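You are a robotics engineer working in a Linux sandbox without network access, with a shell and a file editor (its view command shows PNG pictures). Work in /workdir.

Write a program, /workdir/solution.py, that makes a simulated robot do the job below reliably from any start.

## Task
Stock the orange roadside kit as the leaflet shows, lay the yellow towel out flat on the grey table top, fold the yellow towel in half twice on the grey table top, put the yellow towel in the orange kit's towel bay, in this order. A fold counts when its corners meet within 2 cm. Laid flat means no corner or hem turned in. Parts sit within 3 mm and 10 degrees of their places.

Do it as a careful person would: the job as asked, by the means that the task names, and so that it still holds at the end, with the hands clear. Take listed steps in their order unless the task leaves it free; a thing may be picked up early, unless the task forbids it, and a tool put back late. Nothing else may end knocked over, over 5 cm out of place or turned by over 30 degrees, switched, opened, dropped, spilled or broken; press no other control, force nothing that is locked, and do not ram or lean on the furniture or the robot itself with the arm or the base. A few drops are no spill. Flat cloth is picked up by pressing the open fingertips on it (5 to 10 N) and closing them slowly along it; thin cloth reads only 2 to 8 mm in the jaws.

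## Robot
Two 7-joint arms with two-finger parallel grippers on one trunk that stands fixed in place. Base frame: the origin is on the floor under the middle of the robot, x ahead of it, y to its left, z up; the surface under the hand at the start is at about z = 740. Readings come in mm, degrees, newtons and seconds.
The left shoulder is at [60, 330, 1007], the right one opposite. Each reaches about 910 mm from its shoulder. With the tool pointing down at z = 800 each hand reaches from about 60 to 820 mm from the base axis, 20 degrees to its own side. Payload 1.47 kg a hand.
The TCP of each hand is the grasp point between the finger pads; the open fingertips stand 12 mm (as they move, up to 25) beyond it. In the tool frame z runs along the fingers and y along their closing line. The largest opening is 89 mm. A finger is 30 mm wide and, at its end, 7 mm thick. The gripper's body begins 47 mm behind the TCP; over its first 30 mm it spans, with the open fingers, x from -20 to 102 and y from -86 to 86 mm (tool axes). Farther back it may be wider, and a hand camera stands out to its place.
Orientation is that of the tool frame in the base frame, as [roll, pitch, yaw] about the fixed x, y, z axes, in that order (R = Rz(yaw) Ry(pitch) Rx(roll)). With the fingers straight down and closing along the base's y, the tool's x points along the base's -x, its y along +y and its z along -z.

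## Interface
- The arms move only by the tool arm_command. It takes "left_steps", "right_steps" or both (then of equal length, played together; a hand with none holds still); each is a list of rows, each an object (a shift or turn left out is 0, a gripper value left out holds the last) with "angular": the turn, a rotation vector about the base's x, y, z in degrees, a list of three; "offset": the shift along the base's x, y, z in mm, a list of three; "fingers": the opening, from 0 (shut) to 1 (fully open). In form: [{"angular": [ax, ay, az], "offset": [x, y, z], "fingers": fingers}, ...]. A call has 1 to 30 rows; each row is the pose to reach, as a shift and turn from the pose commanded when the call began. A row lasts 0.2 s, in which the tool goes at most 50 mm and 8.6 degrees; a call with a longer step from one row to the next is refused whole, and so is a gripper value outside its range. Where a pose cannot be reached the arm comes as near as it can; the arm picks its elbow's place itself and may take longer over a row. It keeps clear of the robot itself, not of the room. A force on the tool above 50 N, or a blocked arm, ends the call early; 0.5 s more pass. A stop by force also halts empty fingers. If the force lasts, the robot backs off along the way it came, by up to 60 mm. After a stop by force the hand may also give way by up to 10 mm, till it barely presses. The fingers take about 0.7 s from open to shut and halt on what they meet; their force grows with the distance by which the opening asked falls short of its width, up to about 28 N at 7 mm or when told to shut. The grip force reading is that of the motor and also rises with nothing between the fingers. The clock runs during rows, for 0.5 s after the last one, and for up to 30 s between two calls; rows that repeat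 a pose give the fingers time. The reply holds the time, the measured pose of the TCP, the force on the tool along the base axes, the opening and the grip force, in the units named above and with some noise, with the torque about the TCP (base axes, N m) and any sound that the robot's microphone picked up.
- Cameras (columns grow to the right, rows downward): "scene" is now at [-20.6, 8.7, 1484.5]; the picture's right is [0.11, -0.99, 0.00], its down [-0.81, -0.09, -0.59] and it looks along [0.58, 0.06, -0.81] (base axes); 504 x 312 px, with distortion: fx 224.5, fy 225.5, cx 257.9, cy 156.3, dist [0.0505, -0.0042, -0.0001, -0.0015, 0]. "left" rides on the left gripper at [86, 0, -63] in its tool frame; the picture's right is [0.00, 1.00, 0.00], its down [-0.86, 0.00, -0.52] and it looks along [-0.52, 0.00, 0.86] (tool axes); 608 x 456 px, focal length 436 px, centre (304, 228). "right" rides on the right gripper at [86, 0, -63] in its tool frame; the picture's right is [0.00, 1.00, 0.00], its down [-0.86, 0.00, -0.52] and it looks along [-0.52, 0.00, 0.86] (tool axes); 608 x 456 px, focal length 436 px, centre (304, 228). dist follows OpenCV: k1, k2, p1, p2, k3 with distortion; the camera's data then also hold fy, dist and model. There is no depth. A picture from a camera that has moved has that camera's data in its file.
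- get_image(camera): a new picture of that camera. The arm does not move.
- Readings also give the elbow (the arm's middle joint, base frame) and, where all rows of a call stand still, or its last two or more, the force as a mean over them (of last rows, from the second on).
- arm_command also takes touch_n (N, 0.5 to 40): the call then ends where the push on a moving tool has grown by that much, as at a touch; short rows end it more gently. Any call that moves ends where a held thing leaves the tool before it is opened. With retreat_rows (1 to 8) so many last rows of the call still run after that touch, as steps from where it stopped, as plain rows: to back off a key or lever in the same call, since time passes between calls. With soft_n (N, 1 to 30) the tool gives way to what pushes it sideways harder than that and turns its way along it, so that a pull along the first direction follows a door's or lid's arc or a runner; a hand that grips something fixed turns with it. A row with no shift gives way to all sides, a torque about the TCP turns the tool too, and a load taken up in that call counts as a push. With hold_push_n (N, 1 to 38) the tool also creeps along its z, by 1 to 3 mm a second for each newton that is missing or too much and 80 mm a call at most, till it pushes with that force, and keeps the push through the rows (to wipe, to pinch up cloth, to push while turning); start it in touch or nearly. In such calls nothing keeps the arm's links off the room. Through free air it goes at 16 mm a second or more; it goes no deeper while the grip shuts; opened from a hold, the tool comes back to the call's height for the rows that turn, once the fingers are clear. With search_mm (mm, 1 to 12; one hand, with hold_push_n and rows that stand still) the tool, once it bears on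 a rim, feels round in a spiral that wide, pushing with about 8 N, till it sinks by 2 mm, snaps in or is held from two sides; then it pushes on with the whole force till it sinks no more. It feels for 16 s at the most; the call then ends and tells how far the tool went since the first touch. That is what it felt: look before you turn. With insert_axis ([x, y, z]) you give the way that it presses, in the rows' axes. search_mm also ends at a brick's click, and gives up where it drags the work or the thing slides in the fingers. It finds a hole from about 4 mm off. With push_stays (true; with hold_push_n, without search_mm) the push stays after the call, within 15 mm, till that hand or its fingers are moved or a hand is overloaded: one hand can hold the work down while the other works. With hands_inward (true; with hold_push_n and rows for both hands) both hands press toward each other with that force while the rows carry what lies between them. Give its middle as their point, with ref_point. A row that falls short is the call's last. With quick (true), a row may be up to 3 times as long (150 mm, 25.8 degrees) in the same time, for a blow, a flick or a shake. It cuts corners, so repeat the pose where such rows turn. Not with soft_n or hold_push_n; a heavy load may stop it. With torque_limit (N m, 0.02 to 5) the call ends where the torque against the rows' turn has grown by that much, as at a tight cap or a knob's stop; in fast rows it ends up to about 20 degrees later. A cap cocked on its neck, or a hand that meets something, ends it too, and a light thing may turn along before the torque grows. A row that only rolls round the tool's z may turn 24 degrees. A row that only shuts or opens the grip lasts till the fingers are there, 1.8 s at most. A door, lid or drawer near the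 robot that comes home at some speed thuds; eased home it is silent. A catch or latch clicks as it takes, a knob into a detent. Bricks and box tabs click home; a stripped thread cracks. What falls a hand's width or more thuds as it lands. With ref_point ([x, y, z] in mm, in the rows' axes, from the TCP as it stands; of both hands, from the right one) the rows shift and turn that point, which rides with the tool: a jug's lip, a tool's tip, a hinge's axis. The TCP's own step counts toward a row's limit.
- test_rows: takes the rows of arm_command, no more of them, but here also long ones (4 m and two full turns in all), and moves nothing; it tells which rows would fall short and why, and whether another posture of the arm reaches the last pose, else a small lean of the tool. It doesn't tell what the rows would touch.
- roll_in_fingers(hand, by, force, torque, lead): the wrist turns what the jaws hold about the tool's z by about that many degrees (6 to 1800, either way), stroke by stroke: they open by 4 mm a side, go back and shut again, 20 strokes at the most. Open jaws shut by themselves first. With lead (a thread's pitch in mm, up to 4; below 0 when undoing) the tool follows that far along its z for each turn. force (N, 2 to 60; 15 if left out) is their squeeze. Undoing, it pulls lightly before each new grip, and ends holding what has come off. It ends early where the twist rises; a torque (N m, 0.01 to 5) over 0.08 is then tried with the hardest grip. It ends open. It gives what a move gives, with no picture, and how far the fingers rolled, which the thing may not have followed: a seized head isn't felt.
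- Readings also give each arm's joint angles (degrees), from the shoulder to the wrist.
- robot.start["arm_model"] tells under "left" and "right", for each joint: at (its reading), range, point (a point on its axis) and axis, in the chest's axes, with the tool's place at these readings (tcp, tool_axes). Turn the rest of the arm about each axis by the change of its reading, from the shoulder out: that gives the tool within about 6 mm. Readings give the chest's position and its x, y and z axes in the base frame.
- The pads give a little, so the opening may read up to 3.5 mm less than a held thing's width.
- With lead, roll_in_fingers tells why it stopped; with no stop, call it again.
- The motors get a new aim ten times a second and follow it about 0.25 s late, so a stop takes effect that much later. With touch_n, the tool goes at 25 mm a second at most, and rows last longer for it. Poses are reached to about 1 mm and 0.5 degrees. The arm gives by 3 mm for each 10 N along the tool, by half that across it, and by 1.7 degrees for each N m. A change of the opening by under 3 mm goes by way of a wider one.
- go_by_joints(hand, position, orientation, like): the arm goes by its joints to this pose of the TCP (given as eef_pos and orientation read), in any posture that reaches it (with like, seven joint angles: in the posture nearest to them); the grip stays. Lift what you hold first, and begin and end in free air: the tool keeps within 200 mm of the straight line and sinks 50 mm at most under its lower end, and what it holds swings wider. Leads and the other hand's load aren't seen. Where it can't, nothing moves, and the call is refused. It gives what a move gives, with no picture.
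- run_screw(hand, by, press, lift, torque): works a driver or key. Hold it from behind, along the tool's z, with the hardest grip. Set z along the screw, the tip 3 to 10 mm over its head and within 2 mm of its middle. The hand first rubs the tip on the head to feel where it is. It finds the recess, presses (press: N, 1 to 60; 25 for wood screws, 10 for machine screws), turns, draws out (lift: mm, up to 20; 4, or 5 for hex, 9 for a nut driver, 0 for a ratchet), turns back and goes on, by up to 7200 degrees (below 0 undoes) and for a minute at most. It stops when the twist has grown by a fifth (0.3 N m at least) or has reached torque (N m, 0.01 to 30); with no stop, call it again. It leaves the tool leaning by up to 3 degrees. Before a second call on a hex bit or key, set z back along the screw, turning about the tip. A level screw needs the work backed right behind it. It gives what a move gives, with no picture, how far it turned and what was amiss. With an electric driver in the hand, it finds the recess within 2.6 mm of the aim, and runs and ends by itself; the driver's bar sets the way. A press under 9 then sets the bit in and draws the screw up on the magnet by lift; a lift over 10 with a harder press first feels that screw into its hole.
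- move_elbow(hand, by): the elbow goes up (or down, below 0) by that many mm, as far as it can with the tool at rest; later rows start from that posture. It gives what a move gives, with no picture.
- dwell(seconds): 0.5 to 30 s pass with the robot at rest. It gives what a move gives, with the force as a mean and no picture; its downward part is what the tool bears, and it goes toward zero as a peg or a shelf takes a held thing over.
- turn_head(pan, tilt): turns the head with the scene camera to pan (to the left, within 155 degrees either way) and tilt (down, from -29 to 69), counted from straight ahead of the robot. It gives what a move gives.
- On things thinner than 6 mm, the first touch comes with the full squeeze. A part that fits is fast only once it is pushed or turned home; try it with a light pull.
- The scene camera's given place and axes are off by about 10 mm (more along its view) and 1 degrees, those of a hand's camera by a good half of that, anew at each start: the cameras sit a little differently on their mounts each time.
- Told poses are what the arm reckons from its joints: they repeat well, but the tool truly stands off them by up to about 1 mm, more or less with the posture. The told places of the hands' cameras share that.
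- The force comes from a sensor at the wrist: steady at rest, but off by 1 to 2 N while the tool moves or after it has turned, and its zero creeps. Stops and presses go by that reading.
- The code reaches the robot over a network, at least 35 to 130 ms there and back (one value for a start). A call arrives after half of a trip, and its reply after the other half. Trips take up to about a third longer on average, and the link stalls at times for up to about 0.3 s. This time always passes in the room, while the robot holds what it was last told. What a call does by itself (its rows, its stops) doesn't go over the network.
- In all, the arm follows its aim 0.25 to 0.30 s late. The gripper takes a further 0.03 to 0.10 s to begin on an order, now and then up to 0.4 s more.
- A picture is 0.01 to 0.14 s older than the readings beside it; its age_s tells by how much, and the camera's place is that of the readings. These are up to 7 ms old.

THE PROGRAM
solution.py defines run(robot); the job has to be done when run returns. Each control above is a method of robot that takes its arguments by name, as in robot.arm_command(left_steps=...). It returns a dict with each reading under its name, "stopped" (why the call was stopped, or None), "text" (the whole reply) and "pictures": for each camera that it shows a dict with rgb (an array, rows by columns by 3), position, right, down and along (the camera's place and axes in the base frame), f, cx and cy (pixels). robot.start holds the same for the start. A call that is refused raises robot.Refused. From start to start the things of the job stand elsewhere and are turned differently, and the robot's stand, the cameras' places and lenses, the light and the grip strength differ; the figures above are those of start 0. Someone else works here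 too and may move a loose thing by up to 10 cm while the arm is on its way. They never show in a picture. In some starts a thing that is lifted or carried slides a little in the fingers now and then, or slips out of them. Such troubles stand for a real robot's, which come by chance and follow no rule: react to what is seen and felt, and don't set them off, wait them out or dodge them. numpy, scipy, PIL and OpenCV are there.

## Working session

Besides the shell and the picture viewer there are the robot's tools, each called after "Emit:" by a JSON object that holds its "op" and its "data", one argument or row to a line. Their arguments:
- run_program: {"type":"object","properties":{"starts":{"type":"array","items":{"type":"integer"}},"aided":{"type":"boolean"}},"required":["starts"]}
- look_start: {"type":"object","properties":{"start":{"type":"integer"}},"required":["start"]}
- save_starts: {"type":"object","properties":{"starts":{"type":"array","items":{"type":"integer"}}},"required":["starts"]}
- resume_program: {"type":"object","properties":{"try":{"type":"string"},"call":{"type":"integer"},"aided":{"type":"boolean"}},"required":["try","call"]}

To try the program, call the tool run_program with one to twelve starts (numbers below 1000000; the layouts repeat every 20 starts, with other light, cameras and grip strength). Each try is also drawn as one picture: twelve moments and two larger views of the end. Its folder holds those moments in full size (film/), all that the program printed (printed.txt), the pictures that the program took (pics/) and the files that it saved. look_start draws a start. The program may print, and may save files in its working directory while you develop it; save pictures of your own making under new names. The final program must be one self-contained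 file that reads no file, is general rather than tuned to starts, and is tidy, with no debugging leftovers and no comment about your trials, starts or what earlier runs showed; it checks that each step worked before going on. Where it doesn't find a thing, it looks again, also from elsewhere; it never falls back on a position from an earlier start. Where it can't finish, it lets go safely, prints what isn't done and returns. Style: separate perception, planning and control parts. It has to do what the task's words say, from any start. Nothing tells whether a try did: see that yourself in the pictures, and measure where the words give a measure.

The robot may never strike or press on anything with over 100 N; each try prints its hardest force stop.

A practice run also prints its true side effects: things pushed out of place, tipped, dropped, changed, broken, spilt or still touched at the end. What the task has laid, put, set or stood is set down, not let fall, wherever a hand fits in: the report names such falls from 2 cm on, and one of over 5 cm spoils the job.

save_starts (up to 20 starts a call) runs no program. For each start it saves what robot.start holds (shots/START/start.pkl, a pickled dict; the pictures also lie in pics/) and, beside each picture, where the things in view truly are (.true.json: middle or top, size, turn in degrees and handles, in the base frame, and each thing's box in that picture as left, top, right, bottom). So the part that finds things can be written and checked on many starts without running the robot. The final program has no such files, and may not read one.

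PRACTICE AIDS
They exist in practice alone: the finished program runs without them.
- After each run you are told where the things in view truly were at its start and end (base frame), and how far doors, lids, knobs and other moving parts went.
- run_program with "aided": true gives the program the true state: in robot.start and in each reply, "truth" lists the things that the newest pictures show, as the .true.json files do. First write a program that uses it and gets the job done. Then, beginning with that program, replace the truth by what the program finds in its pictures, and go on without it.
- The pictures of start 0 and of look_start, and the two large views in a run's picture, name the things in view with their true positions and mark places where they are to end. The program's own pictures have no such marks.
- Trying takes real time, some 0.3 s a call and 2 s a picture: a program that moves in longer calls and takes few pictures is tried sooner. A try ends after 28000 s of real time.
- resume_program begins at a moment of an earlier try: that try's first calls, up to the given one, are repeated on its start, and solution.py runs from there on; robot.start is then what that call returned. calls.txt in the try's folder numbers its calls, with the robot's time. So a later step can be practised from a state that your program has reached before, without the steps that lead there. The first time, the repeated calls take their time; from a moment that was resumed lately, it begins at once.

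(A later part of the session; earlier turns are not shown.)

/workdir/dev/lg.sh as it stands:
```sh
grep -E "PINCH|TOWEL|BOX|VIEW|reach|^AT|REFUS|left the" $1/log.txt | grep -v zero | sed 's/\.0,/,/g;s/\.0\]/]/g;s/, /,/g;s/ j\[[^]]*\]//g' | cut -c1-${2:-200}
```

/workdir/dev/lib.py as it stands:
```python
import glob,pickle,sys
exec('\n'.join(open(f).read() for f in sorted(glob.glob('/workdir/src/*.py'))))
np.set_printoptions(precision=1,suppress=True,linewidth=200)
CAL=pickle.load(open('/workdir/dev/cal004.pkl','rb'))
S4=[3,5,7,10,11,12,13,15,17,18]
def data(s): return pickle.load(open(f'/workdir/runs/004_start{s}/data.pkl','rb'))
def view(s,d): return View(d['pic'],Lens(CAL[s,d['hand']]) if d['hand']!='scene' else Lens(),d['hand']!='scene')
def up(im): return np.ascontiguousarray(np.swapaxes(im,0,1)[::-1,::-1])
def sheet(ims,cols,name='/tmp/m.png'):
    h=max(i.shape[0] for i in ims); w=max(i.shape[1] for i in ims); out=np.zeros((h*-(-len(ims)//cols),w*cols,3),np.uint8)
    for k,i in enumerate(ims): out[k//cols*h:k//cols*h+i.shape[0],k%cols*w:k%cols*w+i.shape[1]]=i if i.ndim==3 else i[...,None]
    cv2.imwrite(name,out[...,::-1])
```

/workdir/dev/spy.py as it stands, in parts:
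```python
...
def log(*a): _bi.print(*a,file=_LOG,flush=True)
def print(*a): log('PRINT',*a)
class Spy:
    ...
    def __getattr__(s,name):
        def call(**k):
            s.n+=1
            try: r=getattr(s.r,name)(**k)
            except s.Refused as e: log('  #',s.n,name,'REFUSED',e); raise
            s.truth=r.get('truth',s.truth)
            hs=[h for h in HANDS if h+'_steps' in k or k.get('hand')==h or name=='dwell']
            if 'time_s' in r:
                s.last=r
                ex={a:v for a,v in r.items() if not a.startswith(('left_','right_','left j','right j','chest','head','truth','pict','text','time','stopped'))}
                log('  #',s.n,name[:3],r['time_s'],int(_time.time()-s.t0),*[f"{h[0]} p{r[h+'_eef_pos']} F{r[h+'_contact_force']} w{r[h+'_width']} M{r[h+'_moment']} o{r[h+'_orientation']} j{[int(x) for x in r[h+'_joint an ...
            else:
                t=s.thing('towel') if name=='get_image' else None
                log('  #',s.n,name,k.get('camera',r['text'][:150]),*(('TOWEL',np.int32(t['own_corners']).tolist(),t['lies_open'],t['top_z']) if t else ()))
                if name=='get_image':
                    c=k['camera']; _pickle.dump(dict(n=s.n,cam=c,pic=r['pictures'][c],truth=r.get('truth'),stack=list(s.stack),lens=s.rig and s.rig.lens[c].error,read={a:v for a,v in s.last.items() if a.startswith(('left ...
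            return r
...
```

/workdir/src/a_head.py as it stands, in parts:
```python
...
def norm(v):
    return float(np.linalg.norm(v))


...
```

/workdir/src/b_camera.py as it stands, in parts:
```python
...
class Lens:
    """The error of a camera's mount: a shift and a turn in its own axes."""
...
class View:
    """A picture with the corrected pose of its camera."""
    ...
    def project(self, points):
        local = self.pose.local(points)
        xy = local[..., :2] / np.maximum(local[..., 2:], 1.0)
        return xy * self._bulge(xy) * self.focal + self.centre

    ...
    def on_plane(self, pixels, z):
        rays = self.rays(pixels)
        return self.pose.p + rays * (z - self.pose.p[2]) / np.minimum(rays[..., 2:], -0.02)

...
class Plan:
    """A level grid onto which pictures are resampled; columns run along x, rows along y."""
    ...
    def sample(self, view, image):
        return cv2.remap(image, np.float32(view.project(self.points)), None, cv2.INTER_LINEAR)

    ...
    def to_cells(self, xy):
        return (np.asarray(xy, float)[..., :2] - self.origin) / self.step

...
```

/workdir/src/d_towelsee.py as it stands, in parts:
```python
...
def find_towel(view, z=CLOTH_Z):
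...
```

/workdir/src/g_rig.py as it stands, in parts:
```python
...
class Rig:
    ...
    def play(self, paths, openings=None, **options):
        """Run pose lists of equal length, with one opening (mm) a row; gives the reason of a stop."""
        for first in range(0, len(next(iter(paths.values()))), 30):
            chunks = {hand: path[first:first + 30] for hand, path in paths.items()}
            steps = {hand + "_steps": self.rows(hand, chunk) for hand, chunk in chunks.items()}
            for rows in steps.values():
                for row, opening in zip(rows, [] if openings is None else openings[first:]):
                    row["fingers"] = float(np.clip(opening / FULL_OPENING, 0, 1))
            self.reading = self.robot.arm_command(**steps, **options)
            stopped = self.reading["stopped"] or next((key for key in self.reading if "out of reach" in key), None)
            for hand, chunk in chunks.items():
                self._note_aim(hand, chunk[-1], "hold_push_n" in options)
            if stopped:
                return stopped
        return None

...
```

Emit:
{"op": "run_program", "data": {
  "starts": [20,26,30,35,40,46,50,55,60,66,70,75],
  "aided": true
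}}

```text
start 20: the program ran to its end; ended at 143 s after 78 calls; force stops 0; side effects: none; picture: runs/025_start20/film.png
truly, at the start (base frame, mm): green grease pot middle [673.0, -283.0, 767.0], turned 30.0 degrees; red tape roll middle [464.0, -199.0, 758.0], turned 11.0 degrees; spare wheel bearing middle [334.0, -290.0, 750.0], turned -174.0 degrees; yellow paste bottle middle [550.0, -302.0, 783.0], turned -95.0 degrees; gold wheel nut middle [775.0, -177.0, 755.0], turned 112.0 degrees; gold wheel nut middle [632.0, -88.0, 755.0], turned 89.0 degrees; gold wheel nut middle [570.0, -98.0, 755.0], turned -173.0 degrees; blue penlight middle [369.0, -116.0, 778.0], turned -95.0 degrees; yellow towel middle [479.0, 120.0, 756.0], its own corners [[511.0, 234.0, 741.0], [587.0, 104.0, 741.0], [525.0, 56.0, 760.0], [407.0, 116.0, 743.0]], 35% lying open; grey table top top [670.0, 95.0, 740.0], turned -90.0 degrees; orange kit's towel bay top [457.0, 405.0, 744.0], turned -90.0 degrees; orange kit tray middle [522.0, 405.0, 750.0], turned -90.0 degrees; roadside kit leaflet middle [806.0, 91.0, 873.0], turned -90.0 degrees
truly, at the end (base frame, mm): green grease pot middle [673.0, -283.0, 767.0], turned 30.0 degrees; red tape roll middle [466.0, -230.0, 758.0], turned 9.0 degrees; spare wheel bearing middle [334.0, -290.0, 750.0], turned -174.0 degrees; yellow paste bottle middle [550.0, -302.0, 783.0], turned -95.0 degrees; gold wheel nut middle [775.0, -177.0, 755.0], turned 112.0 degrees; gold wheel nut middle [632.0, -88.0, 755.0], turned 89.0 degrees; gold wheel nut middle [570.0, -98.0, 755.0], turned -173.0 degrees; blue penlight middle [369.0, -116.0, 778.0], turned -95.0 degrees; yellow towel middle [428.0, -24.0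, 750.0], its own corners [[479.0, -199.0, 750.0], [461.0, -1.0, 741.0], [378.0, 133.0, 741.0], [447.0, -91.0, 741.0]], 42% lying open; grey table top top [670.0, 95.0, 740.0], turned -90.0 degrees; orange kit's towel bay top [457.0, 405.0, 744.0], turned -90.0 degrees; orange kit tray middle [522.0, 405.0, 750.0], turned -90.0 degrees; spares board middle [529.0, -247.0, 744.0], turned -89.0 degrees

start 26: the program ran to its end; ended at 251 s after 159 calls; force stops 0; side effects: none; picture: runs/025_start26/film.png
truly, at the start (base frame, mm): green grease pot middle [456.0, -196.0, 767.0], turned 120.0 degrees; red tape roll middle [792.0, -237.0, 749.0], turned 77.0 degrees; spare wheel bearing middle [727.0, -320.0, 750.0], turned -34.0 degrees; yellow paste bottle middle [445.0, -412.0, 774.0], turned 178.0 degrees; gold wheel nut middle [516.0, -391.0, 755.0], turned 69.0 degrees; gold wheel nut middle [371.0, -321.0, 764.0], turned -61.0 degrees; gold wheel nut middle [675.0, -130.0, 755.0], turned 51.0 degrees; blue penlight middle [690.0, -398.0, 778.0], turned 30.0 degrees; yellow towel middle [468.0, 3.0, 755.0], its own corners [[546.0, 80.0, 741.0], [539.0, -78.0, 741.0], [451.0, -109.0, 741.0], [393.0, 37.0, 742.0]], 37% lying open; grey table top top [670.0, 45.0, 740.0], turned -90.0 degrees; orange kit's towel bay top [457.0, 355.0, 744.0], turned -90.0 degrees; spares board middle [510.0, -255.0, 744.0], turned -90.0 degrees; orange kit tray middle [522.0, 355.0, 750.0], turned -90.0 degrees
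truly, at the end (base frame, mm): green grease pot middle [485.0, -144.0, 762.0], turned -112.0 degrees; red tape roll middle [792.0, -237.0, 749.0], turned 77.0 degrees; spare wheel bearing middle [727.0, -320.0, 750.0], turned -34.0 degrees; yellow paste bottle middle [445.0, -412.0, 774.0], turned 178.0 degrees; gold wheel nut middle [516.0, -391.0, 755.0], turned 69.0 degrees; gold wheel nut middle [371.0, -321.0, 764.0], turned -61.0 degrees; gold wheel nut middle [675.0, -130.0, 755.0], turned 51.0 degrees; blue penlight middle [690.0, -398.0, 778.0], turned 30.0 degrees; yellow towel middle [451.0, -140.0, 763.0], its own corners [[430.0, -121.0, 785.0], [473.0, -262.0, 755.0], [365.0, -103.0, 741.0], [543.0, -11.0, 742.0]], 38% lying open; grey table top top [670.0, 45.0, 740.0], turned -90.0 degrees; orange kit's towel bay top [457.0, 355.0, 744.0], turned -90.0 degrees; orange kit tray middle [522.0, 355.0, 750.0], turned -90.0 degrees; spares board middle [510.0, -255.0, 744.0], turned -90.0 degrees

start 30: the program ran to its end; ended at 274 s after 166 calls; force stops 0; side effects: none; picture: runs/025_start30/film.png
truly, at the start (base frame, mm): green grease pot middle [312.0, -256.0, 764.0], turned -8.0 degrees; red tape roll middle [522.0, -519.0, 749.0], turned 96.0 degrees; spare wheel bearing middle [620.0, -326.0, 756.0], turned -131.0 degrees; yellow paste bottle middle [604.0, -496.0, 774.0], turned 63.0 degrees; gold wheel nut middle [419.0, -475.0, 755.0], turned -121.0 degrees; gold wheel nut middle [431.0, -364.0, 764.0], turned -80.0 degrees; gold wheel nut middle [641.0, -217.0, 755.0], turned -47.0 degrees; blue penlight middle [371.0, -519.0, 778.0], turned 18.0 degrees; yellow towel middle [486.0, -63.0, 754.0],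 its own corners [[509.0, 43.0, 741.0], [605.0, -84.0, 741.0], [531.0, -170.0, 741.0], [427.0, -82.0, 741.0]], 38% lying open; grey table top top [620.0, -55.0, 740.0], turned -90.0 degrees; orange kit's towel bay top [407.0, 255.0, 744.0], turned -90.0 degrees; orange kit tray middle [472.0, 255.0, 750.0], turned -90.0 degrees; spares board middle [460.0, -355.0, 744.0], turned -90.0 degrees
truly, at the end (base frame, mm): green grease pot middle [312.0, -256.0, 764.0], turned -8.0 degrees; red tape roll middle [522.0, -519.0, 749.0], turned 96.0 degrees; spare wheel bearing middle [620.0, -326.0, 756.0], turned -131.0 degrees; yellow paste bottle middle [604.0, -496.0, 774.0], turned 63.0 degrees; gold wheel nut middle [419.0, -475.0, 755.0], turned -121.0 degrees; gold wheel nut middle [431.0, -364.0, 764.0], turned -80.0 degrees; gold wheel nut middle [641.0, -217.0, 755.0], turned -47.0 degrees; blue penlight middle [371.0, -519.0, 778.0], turned 18.0 degrees; yellow towel middle [403.0, -31.0, 747.0], its own corners [[323.0, -155.0, 745.0], [332.0, 77.0, 746.0], [493.0, -125.0, 741.0], [368.0, 71.0, 769.0]], 41% lying open; grey table top top [620.0, -55.0, 740.0], turned -90.0 degrees; orange kit's towel bay top [407.0, 255.0, 744.0], turned -90.0 degrees; spares board middle [460.0, -355.0, 744.0], turned -90.0 degrees; orange kit tray middle [472.0, 255.0, 750.0], turned -90.0 degrees

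start 35: the program ran to its end; ended at 112 s after 70 calls; force stops 0; side effects: none; picture: runs/025_start35/film.png
truly, at the start (base frame, mm): green grease pot middle [728.0, -286.0, 758.0], turned 99.0 degrees; red tape roll middle [436.0, -338.0, 758.0], turned 113.0 degrees; spare wheel bearing middle [600.0, -206.0, 750.0], turned -63.0 degrees; gold wheel nut middle [327.0, -320.0, 764.0], turned 64.0 degrees; gold wheel nut middle [218.0, -292.0, 750.0], turned 104.0 degrees; blue penlight middle [432.0, -247.0, 787.0], turned -47.0 degrees; yellow towel middle [436.0, -56.0, 754.0], its own corners [[478.0, 51.0, 741.0], [542.0, -93.0, 741.0], [471.0, -147.0, 741.0], [361.0, -81.0, 741.0]], 37% lying open; grey table top top [570.0, -55.0, 740.0], turned -90.0 degrees; orange kit's towel bay top [357.0, 255.0, 744.0], turned -90.0 degrees; spares board middle [396.0, -319.0, 744.0], turned -97.0 degrees; orange kit tray middle [422.0, 255.0, 750.0], turned -90.0 degrees; roadside kit leaflet middle [762.0, -8.0, 873.0], turned -93.0 degrees
truly, at the end (base frame, mm): green grease pot middle [728.0, -286.0, 758.0], turned 99.0 degrees; red tape roll middle [453.0, -340.0, 758.0], turned 110.0 degrees; spare wheel bearing middle [600.0, -206.0, 750.0], turned -63.0 degrees; yellow paste bottle middle [256.0, -499.0, 774.0], turned -3.0 degrees; gold wheel nut middle [345.0, -309.0, 764.0], turned 60.0 degrees; gold wheel nut middle [317.0, -477.0, 755.0], turned 76.0 degrees; gold wheel nut middle [218.0, -292.0, 750.0], turned 104.0 degrees; yellow towel middle [411.0, -199.0, 754.0], its own corners [[443.0, -203.0, 745.0], [378.0, -362.0, 750.0], [272.0, -197.0, 741.0], [463.0, -25.0, 741.0]], 57% lying open; grey table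 top top [570.0, -55.0, 740.0], turned -90.0 degrees; orange kit's towel bay top [357.0, 255.0, 744.0], turned -90.0 degrees; spares board middle [415.0, -313.0, 744.0], turned -101.0 degrees; orange kit tray middle [422.0, 255.0, 750.0], turned -90.0 degrees

start 40: the program ran to its end; ended at 133 s after 77 calls; force stops 0; side effects: none; picture: runs/025_start40/film.png
truly, at the start (base frame, mm): green grease pot middle [674.0, -282.0, 767.0], turned 30.0 degrees; red tape roll middle [464.0, -198.0, 758.0], turned 11.0 degrees; spare wheel bearing middle [334.0, -290.0, 750.0], turned -173.0 degrees; yellow paste bottle middle [550.0, -302.0, 783.0], turned -95.0 degrees; gold wheel nut middle [775.0, -176.0, 755.0], turned 112.0 degrees; gold wheel nut middle [632.0, -88.0, 755.0], turned 89.0 degrees; gold wheel nut middle [570.0, -98.0, 755.0], turned -173.0 degrees; blue penlight middle [369.0, -116.0, 778.0], turned -95.0 degrees; yellow towel middle [479.0, 120.0, 756.0], its own corners [[511.0, 234.0, 741.0], [587.0, 104.0, 741.0], [525.0, 56.0, 760.0], [407.0, 116.0, 743.0]], 35% lying open; grey table top top [670.0, 95.0, 740.0], turned -90.0 degrees; orange kit's towel bay top [457.0, 405.0, 744.0], turned -90.0 degrees; orange kit tray middle [522.0, 405.0, 750.0], turned -90.0 degrees; spares board middle [529.0, -247.0, 744.0], turned -89.0 degrees; roadside kit leaflet middle [806.0, 91.0, 873.0], turned -90.0 degrees
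truly, at the end (base frame, mm): green grease pot middle [675.0, -286.0, 767.0], turned 30.0 degrees; red tape roll middle [459.0, -231.0, 758.0], turned 4.0 degrees; spare wheel bearing middle [334.0, -290.0, 750.0], turned -173.0 degrees; yellow paste bottle middle [551.0, -304.0, 783.0], turned -95.0 degrees; gold wheel nut middle [775.0, -176.0, 755.0], turned 112.0 degrees; gold wheel nut middle [632.0, -88.0, 755.0], turned 89.0 degrees; gold wheel nut middle [570.0, -98.0, 755.0], turned -173.0 degrees; blue penlight middle [369.0, -116.0, 778.0], turned -95.0 degrees; yellow towel middle [468.0, -38.0, 751.0], its own corners [[355.0, 14.0, 741.0], [492.0, -211.0, 750.0], [575.0, 0.0, 741.0], [444.0, 107.0, 749.0]], 55% lying open; grey table top top [670.0, 95.0, 740.0], turned -90.0 degrees; orange kit's towel bay top [457.0, 405.0, 744.0], turned -90.0 degrees; orange kit tray middle [522.0, 405.0, 750.0], turned -90.0 degrees; spares board middle [530.0, -249.0, 744.0], turned -89.0 degrees

start 46: the program ran to its end; ended at 269 s after 152 calls; force stops 0; side effects: none; picture: runs/025_start46/film.png
truly, at the start (base frame, mm): green grease pot middle [456.0, -196.0, 767.0], turned 120.0 degrees; red tape roll middle [792.0, -237.0, 749.0], turned 77.0 degrees; spare wheel bearing middle [727.0, -320.0, 750.0], turned -34.0 degrees; yellow paste bottle middle [445.0, -412.0, 774.0], turned 178.0 degrees; gold wheel nut middle [516.0, -391.0, 755.0], turned 69.0 degrees; gold wheel nut middle [371.0, -321.0, 764.0], turned -61.0 degrees; gold wheel nut middle [675.0, -130.0, 755.0], turned 51.0 degrees; blue penlight middle [690.0, -398.0, 778.0], turned 30.0 degrees; yellow towel middle [468.0, 3.0, 755.0], its own corners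 [[546.0, 80.0, 741.0], [539.0, -78.0, 741.0], [451.0, -109.0, 741.0], [393.0, 37.0, 742.0]], 37% lying open; grey table top top [670.0, 45.0, 740.0], turned -90.0 degrees; orange kit's towel bay top [457.0, 355.0, 744.0], turned -90.0 degrees; spares board middle [510.0, -255.0, 744.0], turned -90.0 degrees; orange kit tray middle [522.0, 355.0, 750.0], turned -90.0 degrees
truly, at the end (base frame, mm): green grease pot middle [426.0, -177.0, 770.0], turned 54.0 degrees; red tape roll middle [792.0, -237.0, 749.0], turned 77.0 degrees; spare wheel bearing middle [727.0, -320.0, 750.0], turned -34.0 degrees; yellow paste bottle middle [445.0, -412.0, 774.0], turned 178.0 degrees; gold wheel nut middle [516.0, -391.0, 755.0], turned 69.0 degrees; gold wheel nut middle [371.0, -321.0, 764.0], turned -61.0 degrees; gold wheel nut middle [675.0, -130.0, 755.0], turned 51.0 degrees; blue penlight middle [690.0, -398.0, 778.0], turned 30.0 degrees; yellow towel middle [482.0, -92.0, 759.0], its own corners [[513.0, -30.0, 741.0], [456.0, 24.0, 741.0], [446.0, -202.0, 766.0], [454.0, -80.0, 760.0]], 26% lying open; grey table top top [670.0, 45.0, 740.0], turned -90.0 degrees; orange kit's towel bay top [457.0, 355.0, 744.0], turned -90.0 degrees; orange kit tray middle [522.0, 355.0, 750.0], turned -90.0 degrees; spares board middle [510.0, -255.0, 744.0], turned -90.0 degrees

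start 50: the program ran to its end; ended at 159 s after 94 calls; force stops 0; side effects: none; picture: runs/025_start50/film.png
truly, at the start (base frame, mm): green grease pot middle [312.0, -256.0, 764.0], turned -8.0 degrees; red tape roll middle [522.0, -519.0, 749.0], turned 96.0 degrees; spare wheel bearing middle [620.0, -326.0, 756.0], turned -131.0 degrees; yellow paste bottle middle [604.0, -496.0, 774.0], turned 63.0 degrees; gold wheel nut middle [419.0, -475.0, 755.0], turned -121.0 degrees; gold wheel nut middle [431.0, -364.0, 764.0], turned -80.0 degrees; gold wheel nut middle [641.0, -217.0, 755.0], turned -47.0 degrees; blue penlight middle [371.0, -519.0, 778.0], turned 18.0 degrees; yellow towel middle [486.0, -63.0, 754.0], its own corners [[509.0, 43.0, 741.0], [605.0, -84.0, 741.0], [531.0, -170.0, 741.0], [427.0, -82.0, 741.0]], 38% lying open; grey table top top [620.0, -55.0, 740.0], turned -90.0 degrees; orange kit's towel bay top [407.0, 255.0, 744.0], turned -90.0 degrees; spares board middle [460.0, -355.0, 744.0], turned -90.0 degrees; roadside kit leaflet middle [781.0, -172.0, 873.0], turned -89.0 degrees; orange kit tray middle [472.0, 255.0, 750.0], turned -90.0 degrees
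truly, at the end (base frame, mm): green grease pot middle [312.0, -256.0, 764.0], turned -8.0 degrees; red tape roll middle [522.0, -519.0, 749.0], turned 96.0 degrees; spare wheel bearing middle [620.0, -326.0, 756.0], turned -131.0 degrees; yellow paste bottle middle [604.0, -496.0, 774.0], turned 63.0 degrees; gold wheel nut middle [419.0, -475.0, 755.0], turned -121.0 degrees; gold wheel nut middle [432.0, -375.0, 764.0], turned -75.0 degrees; gold wheel nut middle [641.0, -217.0, 755.0], turned -47.0 degrees; blue penlight middle [371.0, -519.0, 778.0], turned 18.0 degrees; yellow towel middle [401.0, -197.0, 753.0], its own corners [[437.0, -49.0, 741.0], [439.0, -181.0, 741.0], [480.0, -354.0, 755.0], [378.0, -96.0, 760.0]], 33% lying open; grey table top top [620.0, -55.0, 740.0], turned -90.0 degrees; orange kit's towel bay top [407.0, 255.0, 744.0], turned -90.0 degrees; spares board middle [460.0, -355.0, 744.0], turned -90.0 degrees; orange kit tray middle [472.0, 255.0, 750.0], turned -90.0 degrees

start 55: the program ran to its end; ended at 249 s after 149 calls; force stops 0; side effects: none; picture: runs/025_start55/film.png
truly, at the start (base frame, mm): green grease pot middle [728.0, -286.0, 758.0], turned 99.0 degrees; red tape roll middle [436.0, -338.0, 758.0], turned 113.0 degrees; spare wheel bearing middle [600.0, -206.0, 750.0], turned -63.0 degrees; yellow paste bottle middle [257.0, -499.0, 774.0], turned -3.0 degrees; gold wheel nut middle [327.0, -320.0, 764.0], turned 64.0 degrees; gold wheel nut middle [317.0, -477.0, 755.0], turned 76.0 degrees; gold wheel nut middle [218.0, -292.0, 750.0], turned 104.0 degrees; blue penlight middle [432.0, -247.0, 787.0], turned -47.0 degrees; yellow towel middle [436.0, -56.0, 754.0],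 its own corners [[478.0, 52.0, 741.0], [542.0, -93.0, 741.0], [471.0, -147.0, 741.0], [361.0, -81.0, 741.0]], 37% lying open; grey table top top [570.0, -55.0, 740.0], turned -90.0 degrees; orange kit's towel bay top [357.0, 255.0, 744.0], turned -90.0 degrees; orange kit tray middle [422.0, 255.0, 750.0], turned -90.0 degrees; roadside kit leaflet middle [762.0, -8.0, 873.0], turned -93.0 degrees; spares board middle [397.0, -319.0, 744.0], turned -97.0 degrees
truly, at the end (base frame, mm): green grease pot middle [728.0, -286.0, 758.0], turned 99.0 degrees; red tape roll middle [435.0, -342.0, 758.0], turned 113.0 degrees; spare wheel bearing middle [600.0, -206.0, 750.0], turned -63.0 degrees; yellow paste bottle middle [257.0, -499.0, 774.0], turned -3.0 degrees; gold wheel nut middle [326.0, -324.0, 764.0], turned 64.0 degrees; gold wheel nut middle [317.0, -477.0, 755.0], turned 76.0 degrees; gold wheel nut middle [218.0, -292.0, 750.0], turned 104.0 degrees; blue penlight middle [459.0, -274.0, 760.0], turned -139.0 degrees; yellow towel middle [397.0, -203.0, 758.0], its own corners [[456.0, -227.0, 746.0], [355.0, -124.0, 743.0], [409.0, -114.0, 741.0], [443.0, -232.0, 766.0]], 34% lying open; grey table top top [570.0, -55.0, 740.0], turned -90.0 degrees; orange kit's towel bay top [357.0, 255.0, 744.0], turned -90.0 degrees; spares board middle [395.0, -323.0, 744.0], turned -97.0 degrees; orange kit tray middle [422.0, 255.0, 750.0], turned -90.0 degrees

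start 60: the program ran to its end; ended at 137 s after 79 calls; force stops 0; side effects: none; picture: runs/025_start60/film.png
truly, at the start (base frame, mm): green grease pot middle [673.0, -283.0, 767.0], turned 30.0 degrees; red tape roll middle [464.0, -199.0, 758.0], turned 11.0 degrees; spare wheel bearing middle [334.0, -290.0, 750.0], turned -174.0 degrees; yellow paste bottle middle [550.0, -302.0, 783.0], turned -95.0 degrees; gold wheel nut middle [775.0, -177.0, 755.0], turned 112.0 degrees; gold wheel nut middle [632.0, -88.0, 755.0], turned 89.0 degrees; gold wheel nut middle [570.0, -98.0, 755.0], turned -173.0 degrees; blue penlight middle [369.0, -116.0, 778.0], turned -95.0 degrees; yellow towel middle [479.0, 120.0, 756.0], its own corners [[511.0, 234.0, 741.0], [587.0, 104.0, 741.0], [525.0, 56.0, 760.0], [407.0, 116.0, 743.0]], 35% lying open; grey table top top [670.0, 95.0, 740.0], turned -90.0 degrees; orange kit's towel bay top [457.0, 405.0, 744.0], turned -90.0 degrees; spares board middle [529.0, -247.0, 744.0], turned -89.0 degrees; orange kit tray middle [522.0, 405.0, 750.0], turned -90.0 degrees
truly, at the end (base frame, mm): green grease pot middle [673.0, -283.0, 767.0], turned 30.0 degrees; red tape roll middle [463.0, -230.0, 758.0], turned 10.0 degrees; spare wheel bearing middle [334.0, -290.0, 750.0], turned -174.0 degrees; yellow paste bottle middle [550.0, -302.0, 783.0], turned -95.0 degrees; gold wheel nut middle [775.0, -177.0, 755.0], turned 112.0 degrees; gold wheel nut middle [632.0, -88.0, 755.0], turned 89.0 degrees; gold wheel nut middle [570.0, -98.0, 755.0], turned -173.0 degrees; blue penlight middle [347.0, -134.0, 751.0], turned -51.0 degrees; yellow towel middle [420.0, 128.0, 754.0], its own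 corners [[419.0, -53.0, 741.0], [482.0, 157.0, 742.0], [416.0, 241.0, 741.0], [374.0, 167.0, 741.0]], 27% lying open; grey table top top [670.0, 95.0, 740.0], turned -90.0 degrees; orange kit's towel bay top [457.0, 405.0, 744.0], turned -90.0 degrees; orange kit tray middle [522.0, 405.0, 750.0], turned -90.0 degrees; spares board middle [529.0, -247.0, 744.0], turned -89.0 degrees

start 66: the program ran to its end; ended at 150 s after 92 calls; force stops 0; side effects: none; picture: runs/025_start66/film.png
truly, at the start (base frame, mm): green grease pot middle [456.0, -196.0, 767.0], turned 120.0 degrees; red tape roll middle [792.0, -237.0, 749.0], turned 77.0 degrees; spare wheel bearing middle [727.0, -320.0, 750.0], turned -34.0 degrees; yellow paste bottle middle [445.0, -412.0, 774.0], turned 178.0 degrees; gold wheel nut middle [516.0, -391.0, 755.0], turned 69.0 degrees; gold wheel nut middle [371.0, -321.0, 764.0], turned -61.0 degrees; gold wheel nut middle [675.0, -130.0, 755.0], turned 51.0 degrees; blue penlight middle [690.0, -398.0, 778.0], turned 30.0 degrees; yellow towel middle [468.0, 3.0, 755.0], its own corners [[546.0, 80.0, 741.0], [539.0, -78.0, 741.0], [451.0, -109.0, 741.0], [393.0, 37.0, 742.0]], 37% lying open; grey table top top [670.0, 45.0, 740.0], turned -90.0 degrees; orange kit's towel bay top [457.0, 355.0, 744.0], turned -90.0 degrees; orange kit tray middle [522.0, 355.0, 750.0], turned -90.0 degrees
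truly, at the end (base frame, mm): green grease pot middle [423.0, -180.0, 770.0], turned -179.0 degrees; red tape roll middle [792.0, -237.0, 749.0], turned 77.0 degrees; spare wheel bearing middle [727.0, -320.0, 750.0], turned -34.0 degrees; yellow paste bottle middle [445.0, -412.0, 774.0], turned 178.0 degrees; gold wheel nut middle [516.0, -391.0, 755.0], turned 69.0 degrees; gold wheel nut middle [371.0, -321.0, 764.0], turned -61.0 degrees; gold wheel nut middle [675.0, -130.0, 755.0], turned 51.0 degrees; blue penlight middle [690.0, -398.0, 778.0], turned 30.0 degrees; yellow towel middle [488.0, -87.0, 756.0], its own corners [[407.0, -14.0, 741.0], [460.0, 70.0, 746.0], [552.0, -111.0, 741.0], [480.0, -248.0, 750.0]], 50% lying open; grey table top top [670.0, 45.0, 740.0], turned -90.0 degrees; orange kit's towel bay top [457.0, 355.0, 744.0], turned -90.0 degrees; orange kit tray middle [522.0, 355.0, 750.0], turned -90.0 degrees; spares board middle [510.0, -255.0, 744.0], turned -90.0 degrees

start 70: the program ran to its end; ended at 134 s after 82 calls; force stops 0; side effects: none; picture: runs/025_start70/film.png
truly, at the start (base frame, mm): green grease pot middle [312.0, -256.0, 764.0], turned -8.0 degrees; red tape roll middle [522.0, -519.0, 749.0], turned 96.0 degrees; spare wheel bearing middle [620.0, -326.0, 756.0], turned -131.0 degrees; yellow paste bottle middle [604.0, -496.0, 774.0], turned 63.0 degrees; gold wheel nut middle [419.0, -475.0, 755.0], turned -121.0 degrees; gold wheel nut middle [431.0, -364.0, 764.0], turned -80.0 degrees; gold wheel nut middle [641.0, -217.0, 755.0], turned -47.0 degrees; blue penlight middle [371.0, -519.0, 778.0], turned 18.0 degrees; yellow towel middle [486.0, -63.0, 754.0], its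 own corners [[509.0, 43.0, 741.0], [605.0, -84.0, 741.0], [531.0, -170.0, 741.0], [427.0, -82.0, 741.0]], 38% lying open; grey table top top [620.0, -55.0, 740.0], turned -90.0 degrees; orange kit's towel bay top [407.0, 255.0, 744.0], turned -90.0 degrees; spares board middle [460.0, -355.0, 744.0], turned -90.0 degrees; orange kit tray middle [472.0, 255.0, 750.0], turned -90.0 degrees; roadside kit leaflet middle [781.0, -172.0, 873.0], turned -89.0 degrees
truly, at the end (base frame, mm): green grease pot middle [310.0, -255.0, 764.0], turned -12.0 degrees; red tape roll middle [522.0, -519.0, 749.0], turned 96.0 degrees; spare wheel bearing middle [618.0, -324.0, 755.0], turned -135.0 degrees; yellow paste bottle middle [604.0, -496.0, 774.0], turned 63.0 degrees; gold wheel nut middle [419.0, -475.0, 755.0], turned -121.0 degrees; gold wheel nut middle [426.0, -373.0, 764.0], turned -75.0 degrees; gold wheel nut middle [641.0, -217.0, 755.0], turned -47.0 degrees; blue penlight middle [371.0, -519.0, 778.0], turned 18.0 degrees; yellow towel middle [455.0, -190.0, 749.0], its own corners [[448.0, -213.0, 741.0], [417.0, -367.0, 750.0], [351.0, -238.0, 741.0], [469.0, -18.0, 741.0]], 55% lying open; grey table top top [620.0, -55.0, 740.0], turned -90.0 degrees; orange kit's towel bay top [407.0, 255.0, 744.0], turned -90.0 degrees; spares board middle [453.0, -353.0, 744.0], turned -89.0 degrees; orange kit tray middle [472.0, 255.0, 750.0], turned -90.0 degrees

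start 75: the program ran to its end; ended at 239 s after 147 calls; force stops 0; side effects: none; picture: runs/025_start75/film.png
truly, at the start (base frame, mm): green grease pot middle [728.0, -286.0, 758.0], turned 99.0 degrees; red tape roll middle [436.0, -338.0, 758.0], turned 113.0 degrees; spare wheel bearing middle [600.0, -206.0, 750.0], turned -63.0 degrees; yellow paste bottle middle [257.0, -499.0, 774.0], turned -3.0 degrees; gold wheel nut middle [327.0, -320.0, 764.0], turned 64.0 degrees; gold wheel nut middle [317.0, -477.0, 755.0], turned 76.0 degrees; gold wheel nut middle [218.0, -292.0, 750.0], turned 104.0 degrees; blue penlight middle [432.0, -247.0, 787.0], turned -47.0 degrees; yellow towel middle [436.0, -56.0, 754.0], its own corners [[478.0, 52.0, 741.0], [542.0, -93.0, 741.0], [471.0, -147.0, 741.0], [361.0, -81.0, 741.0]], 37% lying open; grey table top top [570.0, -55.0, 740.0], turned -90.0 degrees; orange kit's towel bay top [357.0, 255.0, 744.0], turned -90.0 degrees; spares board middle [397.0, -319.0, 744.0], turned -97.0 degrees; orange kit tray middle [422.0, 255.0, 750.0], turned -90.0 degrees; roadside kit leaflet middle [762.0, -8.0, 873.0], turned -93.0 degrees
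truly, at the end (base frame, mm): green grease pot middle [728.0, -286.0, 758.0], turned 99.0 degrees; red tape roll middle [436.0, -338.0, 758.0], turned 113.0 degrees; spare wheel bearing middle [600.0, -206.0, 750.0], turned -63.0 degrees; yellow paste bottle middle [257.0, -499.0, 774.0], turned -3.0 degrees; gold wheel nut middle [327.0, -320.0, 764.0], turned 64.0 degrees; gold wheel nut middle [317.0, -477.0, 755.0], turned 76.0 degrees; gold wheel nut middle [218.0, -292.0, 750.0], turned 104.0 degrees; blue penlight middle [432.0, -247.0, 787.0], turned -47.0 degrees; yellow towel middle [375.0, -184.0, 754.0], its own corners [[395.0, -48.0, 744.0], [288.0, -204.0, 781.0], [296.0, -277.0, 750.0], [406.0, -125.0, 741.0]], 33% lying open; grey table top top [570.0, -55.0, 740.0], turned -90.0 degrees; orange kit's towel bay top [357.0, 255.0, 744.0], turned -90.0 degrees; spares board middle [397.0, -319.0, 744.0], turned -97.0 degrees; orange kit tray middle [422.0, 255.0, 750.0], turned -90.0 degrees
```

```bash
cd /workdir; cat > dev/cl.py <<'E'
"short cloth summary of a batch: python3 dev/cl.py 025"
import sys,glob,re,ast,numpy as np
for d in sorted(glob.glob(f'/workdir/runs/{sys.argv[1]}_start{sys.argv[2] if len(sys.argv)>2 else "*"}'),key=lambda d:int(d.split('start')[1])):
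    out=[d.split('start')[1]+':']; T=None; t=0; sheet=''
    for l in open(d+'/log.txt'):
        m=re.search(r'TOWEL (\[\[.*\]\]) (\S+) (\S+)',l)
        if m: T=np.array(ast.literal_eval(m[1])); op=m[2]
        m=re.match(r'  # \d+ (?:arm|go_|dwe) (\S+) (\d+)',l)
        if m: t=m[1]+'s/'+m[2]
        if 'SHEET' in l: sheet=l
        if l.startswith('VARIANT'): out.append('V'+l.split()[1])
        if l.startswith('PINCH'): out.append('p'+l[7:9]+'('+','.join(h[0]+w for h,w in re.findall(r"'(left|right)': \(\[[^\]]*\], -?\d+, ([\d.]+)",l))+')'+('!' if 'BAD' in l else ''))
        if 'SPAN' in l: out.append('S'+l.split()[-1])
        if 'out of reach' in l: out.append('REACH#'+l.split()[1])
        if 'STOP' in l and 'touch' not in l: out.append('STOP#'+l.split()[1]+'('+l.split('STOP ')[1][:22]+')')
        if l.startswith('PRINT'): out.append('['+l[6:46].strip()+']')
        if re.match(r'<+ spread @',l): out.append(f'FLAT@{l.split()[3]} {op}')
        if re.match(r'<+ fold:1 (@|TROUBLE the corners)',l):
            P=T[np.argsort(T[:,1])]; f=lambda a,b:((a-b) if a[2]>b[2] else (b-a))[:2].tolist(); out.append(f'F1 {f(*P[:2])}{f(*P[2:])}'.replace(', ',','))
        if re.match(r'<+ (fold:2 (@|TROUBLE the corners)|stow (@|TROUBLE the towel does))',l):
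            P=T[np.argsort(T[:,2],kind='stable')]; dm=max(np.linalg.norm(a-b) for a in T for b in T)
            out.append(('F2' if 'fold' in l else 'ST')+f' <{dm:.0f}> dx{np.ptp(T[:,0])} dy{np.ptp(T[:,1])} dz{np.ptp(T[:,2])}')
    print(*out,t)
E
python3 dev/cl.py 025
```

```text
20: V2 p50(l2.8) [the towel was not held by a corner] p50(r2.4) [the towel was not held by a corner] p50(r0.0)! [no corner of the towel could be pinched] 142.9s/350
26: V6 p50(r2.4) [the towel was not held by a corner] p50(r2.8) p50(l2.8) S301 p50(l0.0)! STOP#105(stopped in row 2 (left) p50(l0.0)! p50(l0.0)! [the second corner of the towel could not] p50(r3.8) [the towel was not held by a corner] 251.3s/773
30: V7 p50(r3.2) p50(l2.9) S287 p50(l0.0)! p50(l2.0) S208 p50(r2.3) p50(l4.0) S300 p50(l4.3) S203 p50(r1.3)! [no corner of the towel could be pinched] 274.3s/824
35: V4 p50(r2.7) [the towel was not held by a corner] p50(r0.0)! [no corner of the towel could be pinched] p50(r0.0)! [no corner of the towel could be pinched] 111.6s/257
40: V5 p50(l2.4) [the towel was not held by a corner] p50(r1.5) STOP#50(stopped in row 3 (righ) [a move ended early: stopped in row 3 (ri] p50(r3.3) [the towel was not held by a corner] 132.7s/329
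46: V3 p50(r3.1) p50(l10.8) S302 p50(l0.0)! p50(l2.9) S219 p50(r0.5)! [no corner of the towel could be pinched] p50(r2.4) STOP#123(stopped in row 3 (righ) [a move ended early: stopped in row 3 (ri] p50(r2.9) [the towel was not held by a corner] 269.2s/757
50: V0 p50(r2.8) [the towel was not held by a corner] p50(r2.8) [the towel was not held by a corner] p50(r2.8) [the towel was not held by a corner] 158.8s/414
55: V4 p50(r3.1) p50(l3.1) S294 p50(l1.9) S219 p50(r6.5) [the towel was not held by a corner] p50(r4.0) [the towel was not held by a corner] p50(r12.4) [the towel was not held by a corner] 249.0s/802
60: V2 p50(l2.8) [the towel was not held by a corner] p50(r12.8) [the towel was not held by a corner] p50(r1.6) STOP#78(stopped in row 10 (rig) [a move ended early: stopped in row 10 (r] 137.4s/369
66: V1 p50(r2.4) [the towel was not held by a corner] p50(r2.9) [the towel was not held by a corner] p50(r2.9) [the towel was not held by a corner] 150.2s/375
70: V6 p50(r2.7) [the towel was not held by a corner] STOP#53(stopped in row 2 (righ) p50(r0.9)! [no corner of the towel could be pinched] p50(r1.2)! [no corner of the towel could be pinched] STOP#77(stopped in row 3 (righ) 134.3s/305
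75: V1 p50(r2.7) p50(l12.4) S283 STOP#61(stopped in row 2 (left) p50(l0.8)! p50(l0.4)! STOP#93(stopped in row 2 (left) p50(l0.0)! [the second corner of the towel could not] p50(r2.3) [the towel was not held by a corner] p50(r0.0)! [no corner of the towel could be pinched] 239.0s/712
```

```bash
cd /workdir && cat >> dev/lib.py <<'E'
def shots(run):
    f=open(f'/workdir/runs/{run}/shots.pkl','rb'); out=[]
    while True:
        try: out.append(pickle.load(f))
        except Exception: return out
def sview(d): return View(d['pic'],Lens(d['lens']) if d['lens'] is not None else Lens(),d['cam']!='scene')
def sthing(d,n): return next((t for t in d['truth'] or [] if t['name'].endswith(n)),None)
def towel_tile(d,label='',half=230,step=1.7):
    v=sview(d); t=sthing(d,'towel'); sh=find_towel(v); c=t['centre'] if t else sh.box.centre if sh else v.on_plane(v.centre,742)
    p=Plan(c,half,742,step); im=up(p.sample(v,v.rgb)); n=im.shape[0]-1; Q=lambda xy:np.int32(n-p.to_cells(xy)[::-1]).tolist()
    for i,k in enumerate(t['own_corners'] if t else []): q=Q(v.on_plane(v.project(k),742)); cv2.putText(im,str(i),(q[0]-3,q[1]+4),0,0.4,(0,0,255),1)
    for k in sh.corners if sh else []:
        q=Q(k.tip); cv2.circle(im,q,2,(255,0,0),-1)
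        if k.merit>0: cv2.putText(im,f'{k.merit:.0f}',(q[0]+6,q[1]-6),0,0.33,(0,0,0),1)
    cv2.putText(im,f"{label}#{d['n']}",(2,12),0,0.42,(255,0,255),1); return im
E
cat > dev/tv.py <<'E'
"python3 dev/tv.py 025 20,26 [cols]: all towel looks"
exec(open('/workdir/dev/lib.py').read())
ims=[]
for s in sys.argv[2].split(','):
    for d in shots(f'{sys.argv[1]}_start{s}'):
        if d['stack'] and d['stack'][-1].startswith('look') and any(x.startswith(('spread','fold','stow')) for x in d['stack']): ims.append(towel_tile(d,s+' '+d['stack'][-2][:9]))
sheet(ims,int(sys.argv[3]) if len(sys.argv)>3 else 6)
E
python3 dev/tv.py 025 30,50,66,55 7; grep -h STOP runs/025*/log.txt | grep -v touch | sed 's/.*STOP//' | cut -c1-120 | sort | uniq -c
```

```text
      1  stopped in row 10 (right hand): the held thing left the tool; the commanded pose is now the measured one 
      3  stopped in row 2 (left hand): the held thing left the tool; the commanded pose is now the measured one 
      1  stopped in row 2 (right hand): the held thing left the tool; the commanded pose is now the measured one 
      3  stopped in row 3 (right hand): the held thing left the tool; the commanded pose is now the measured one 
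```

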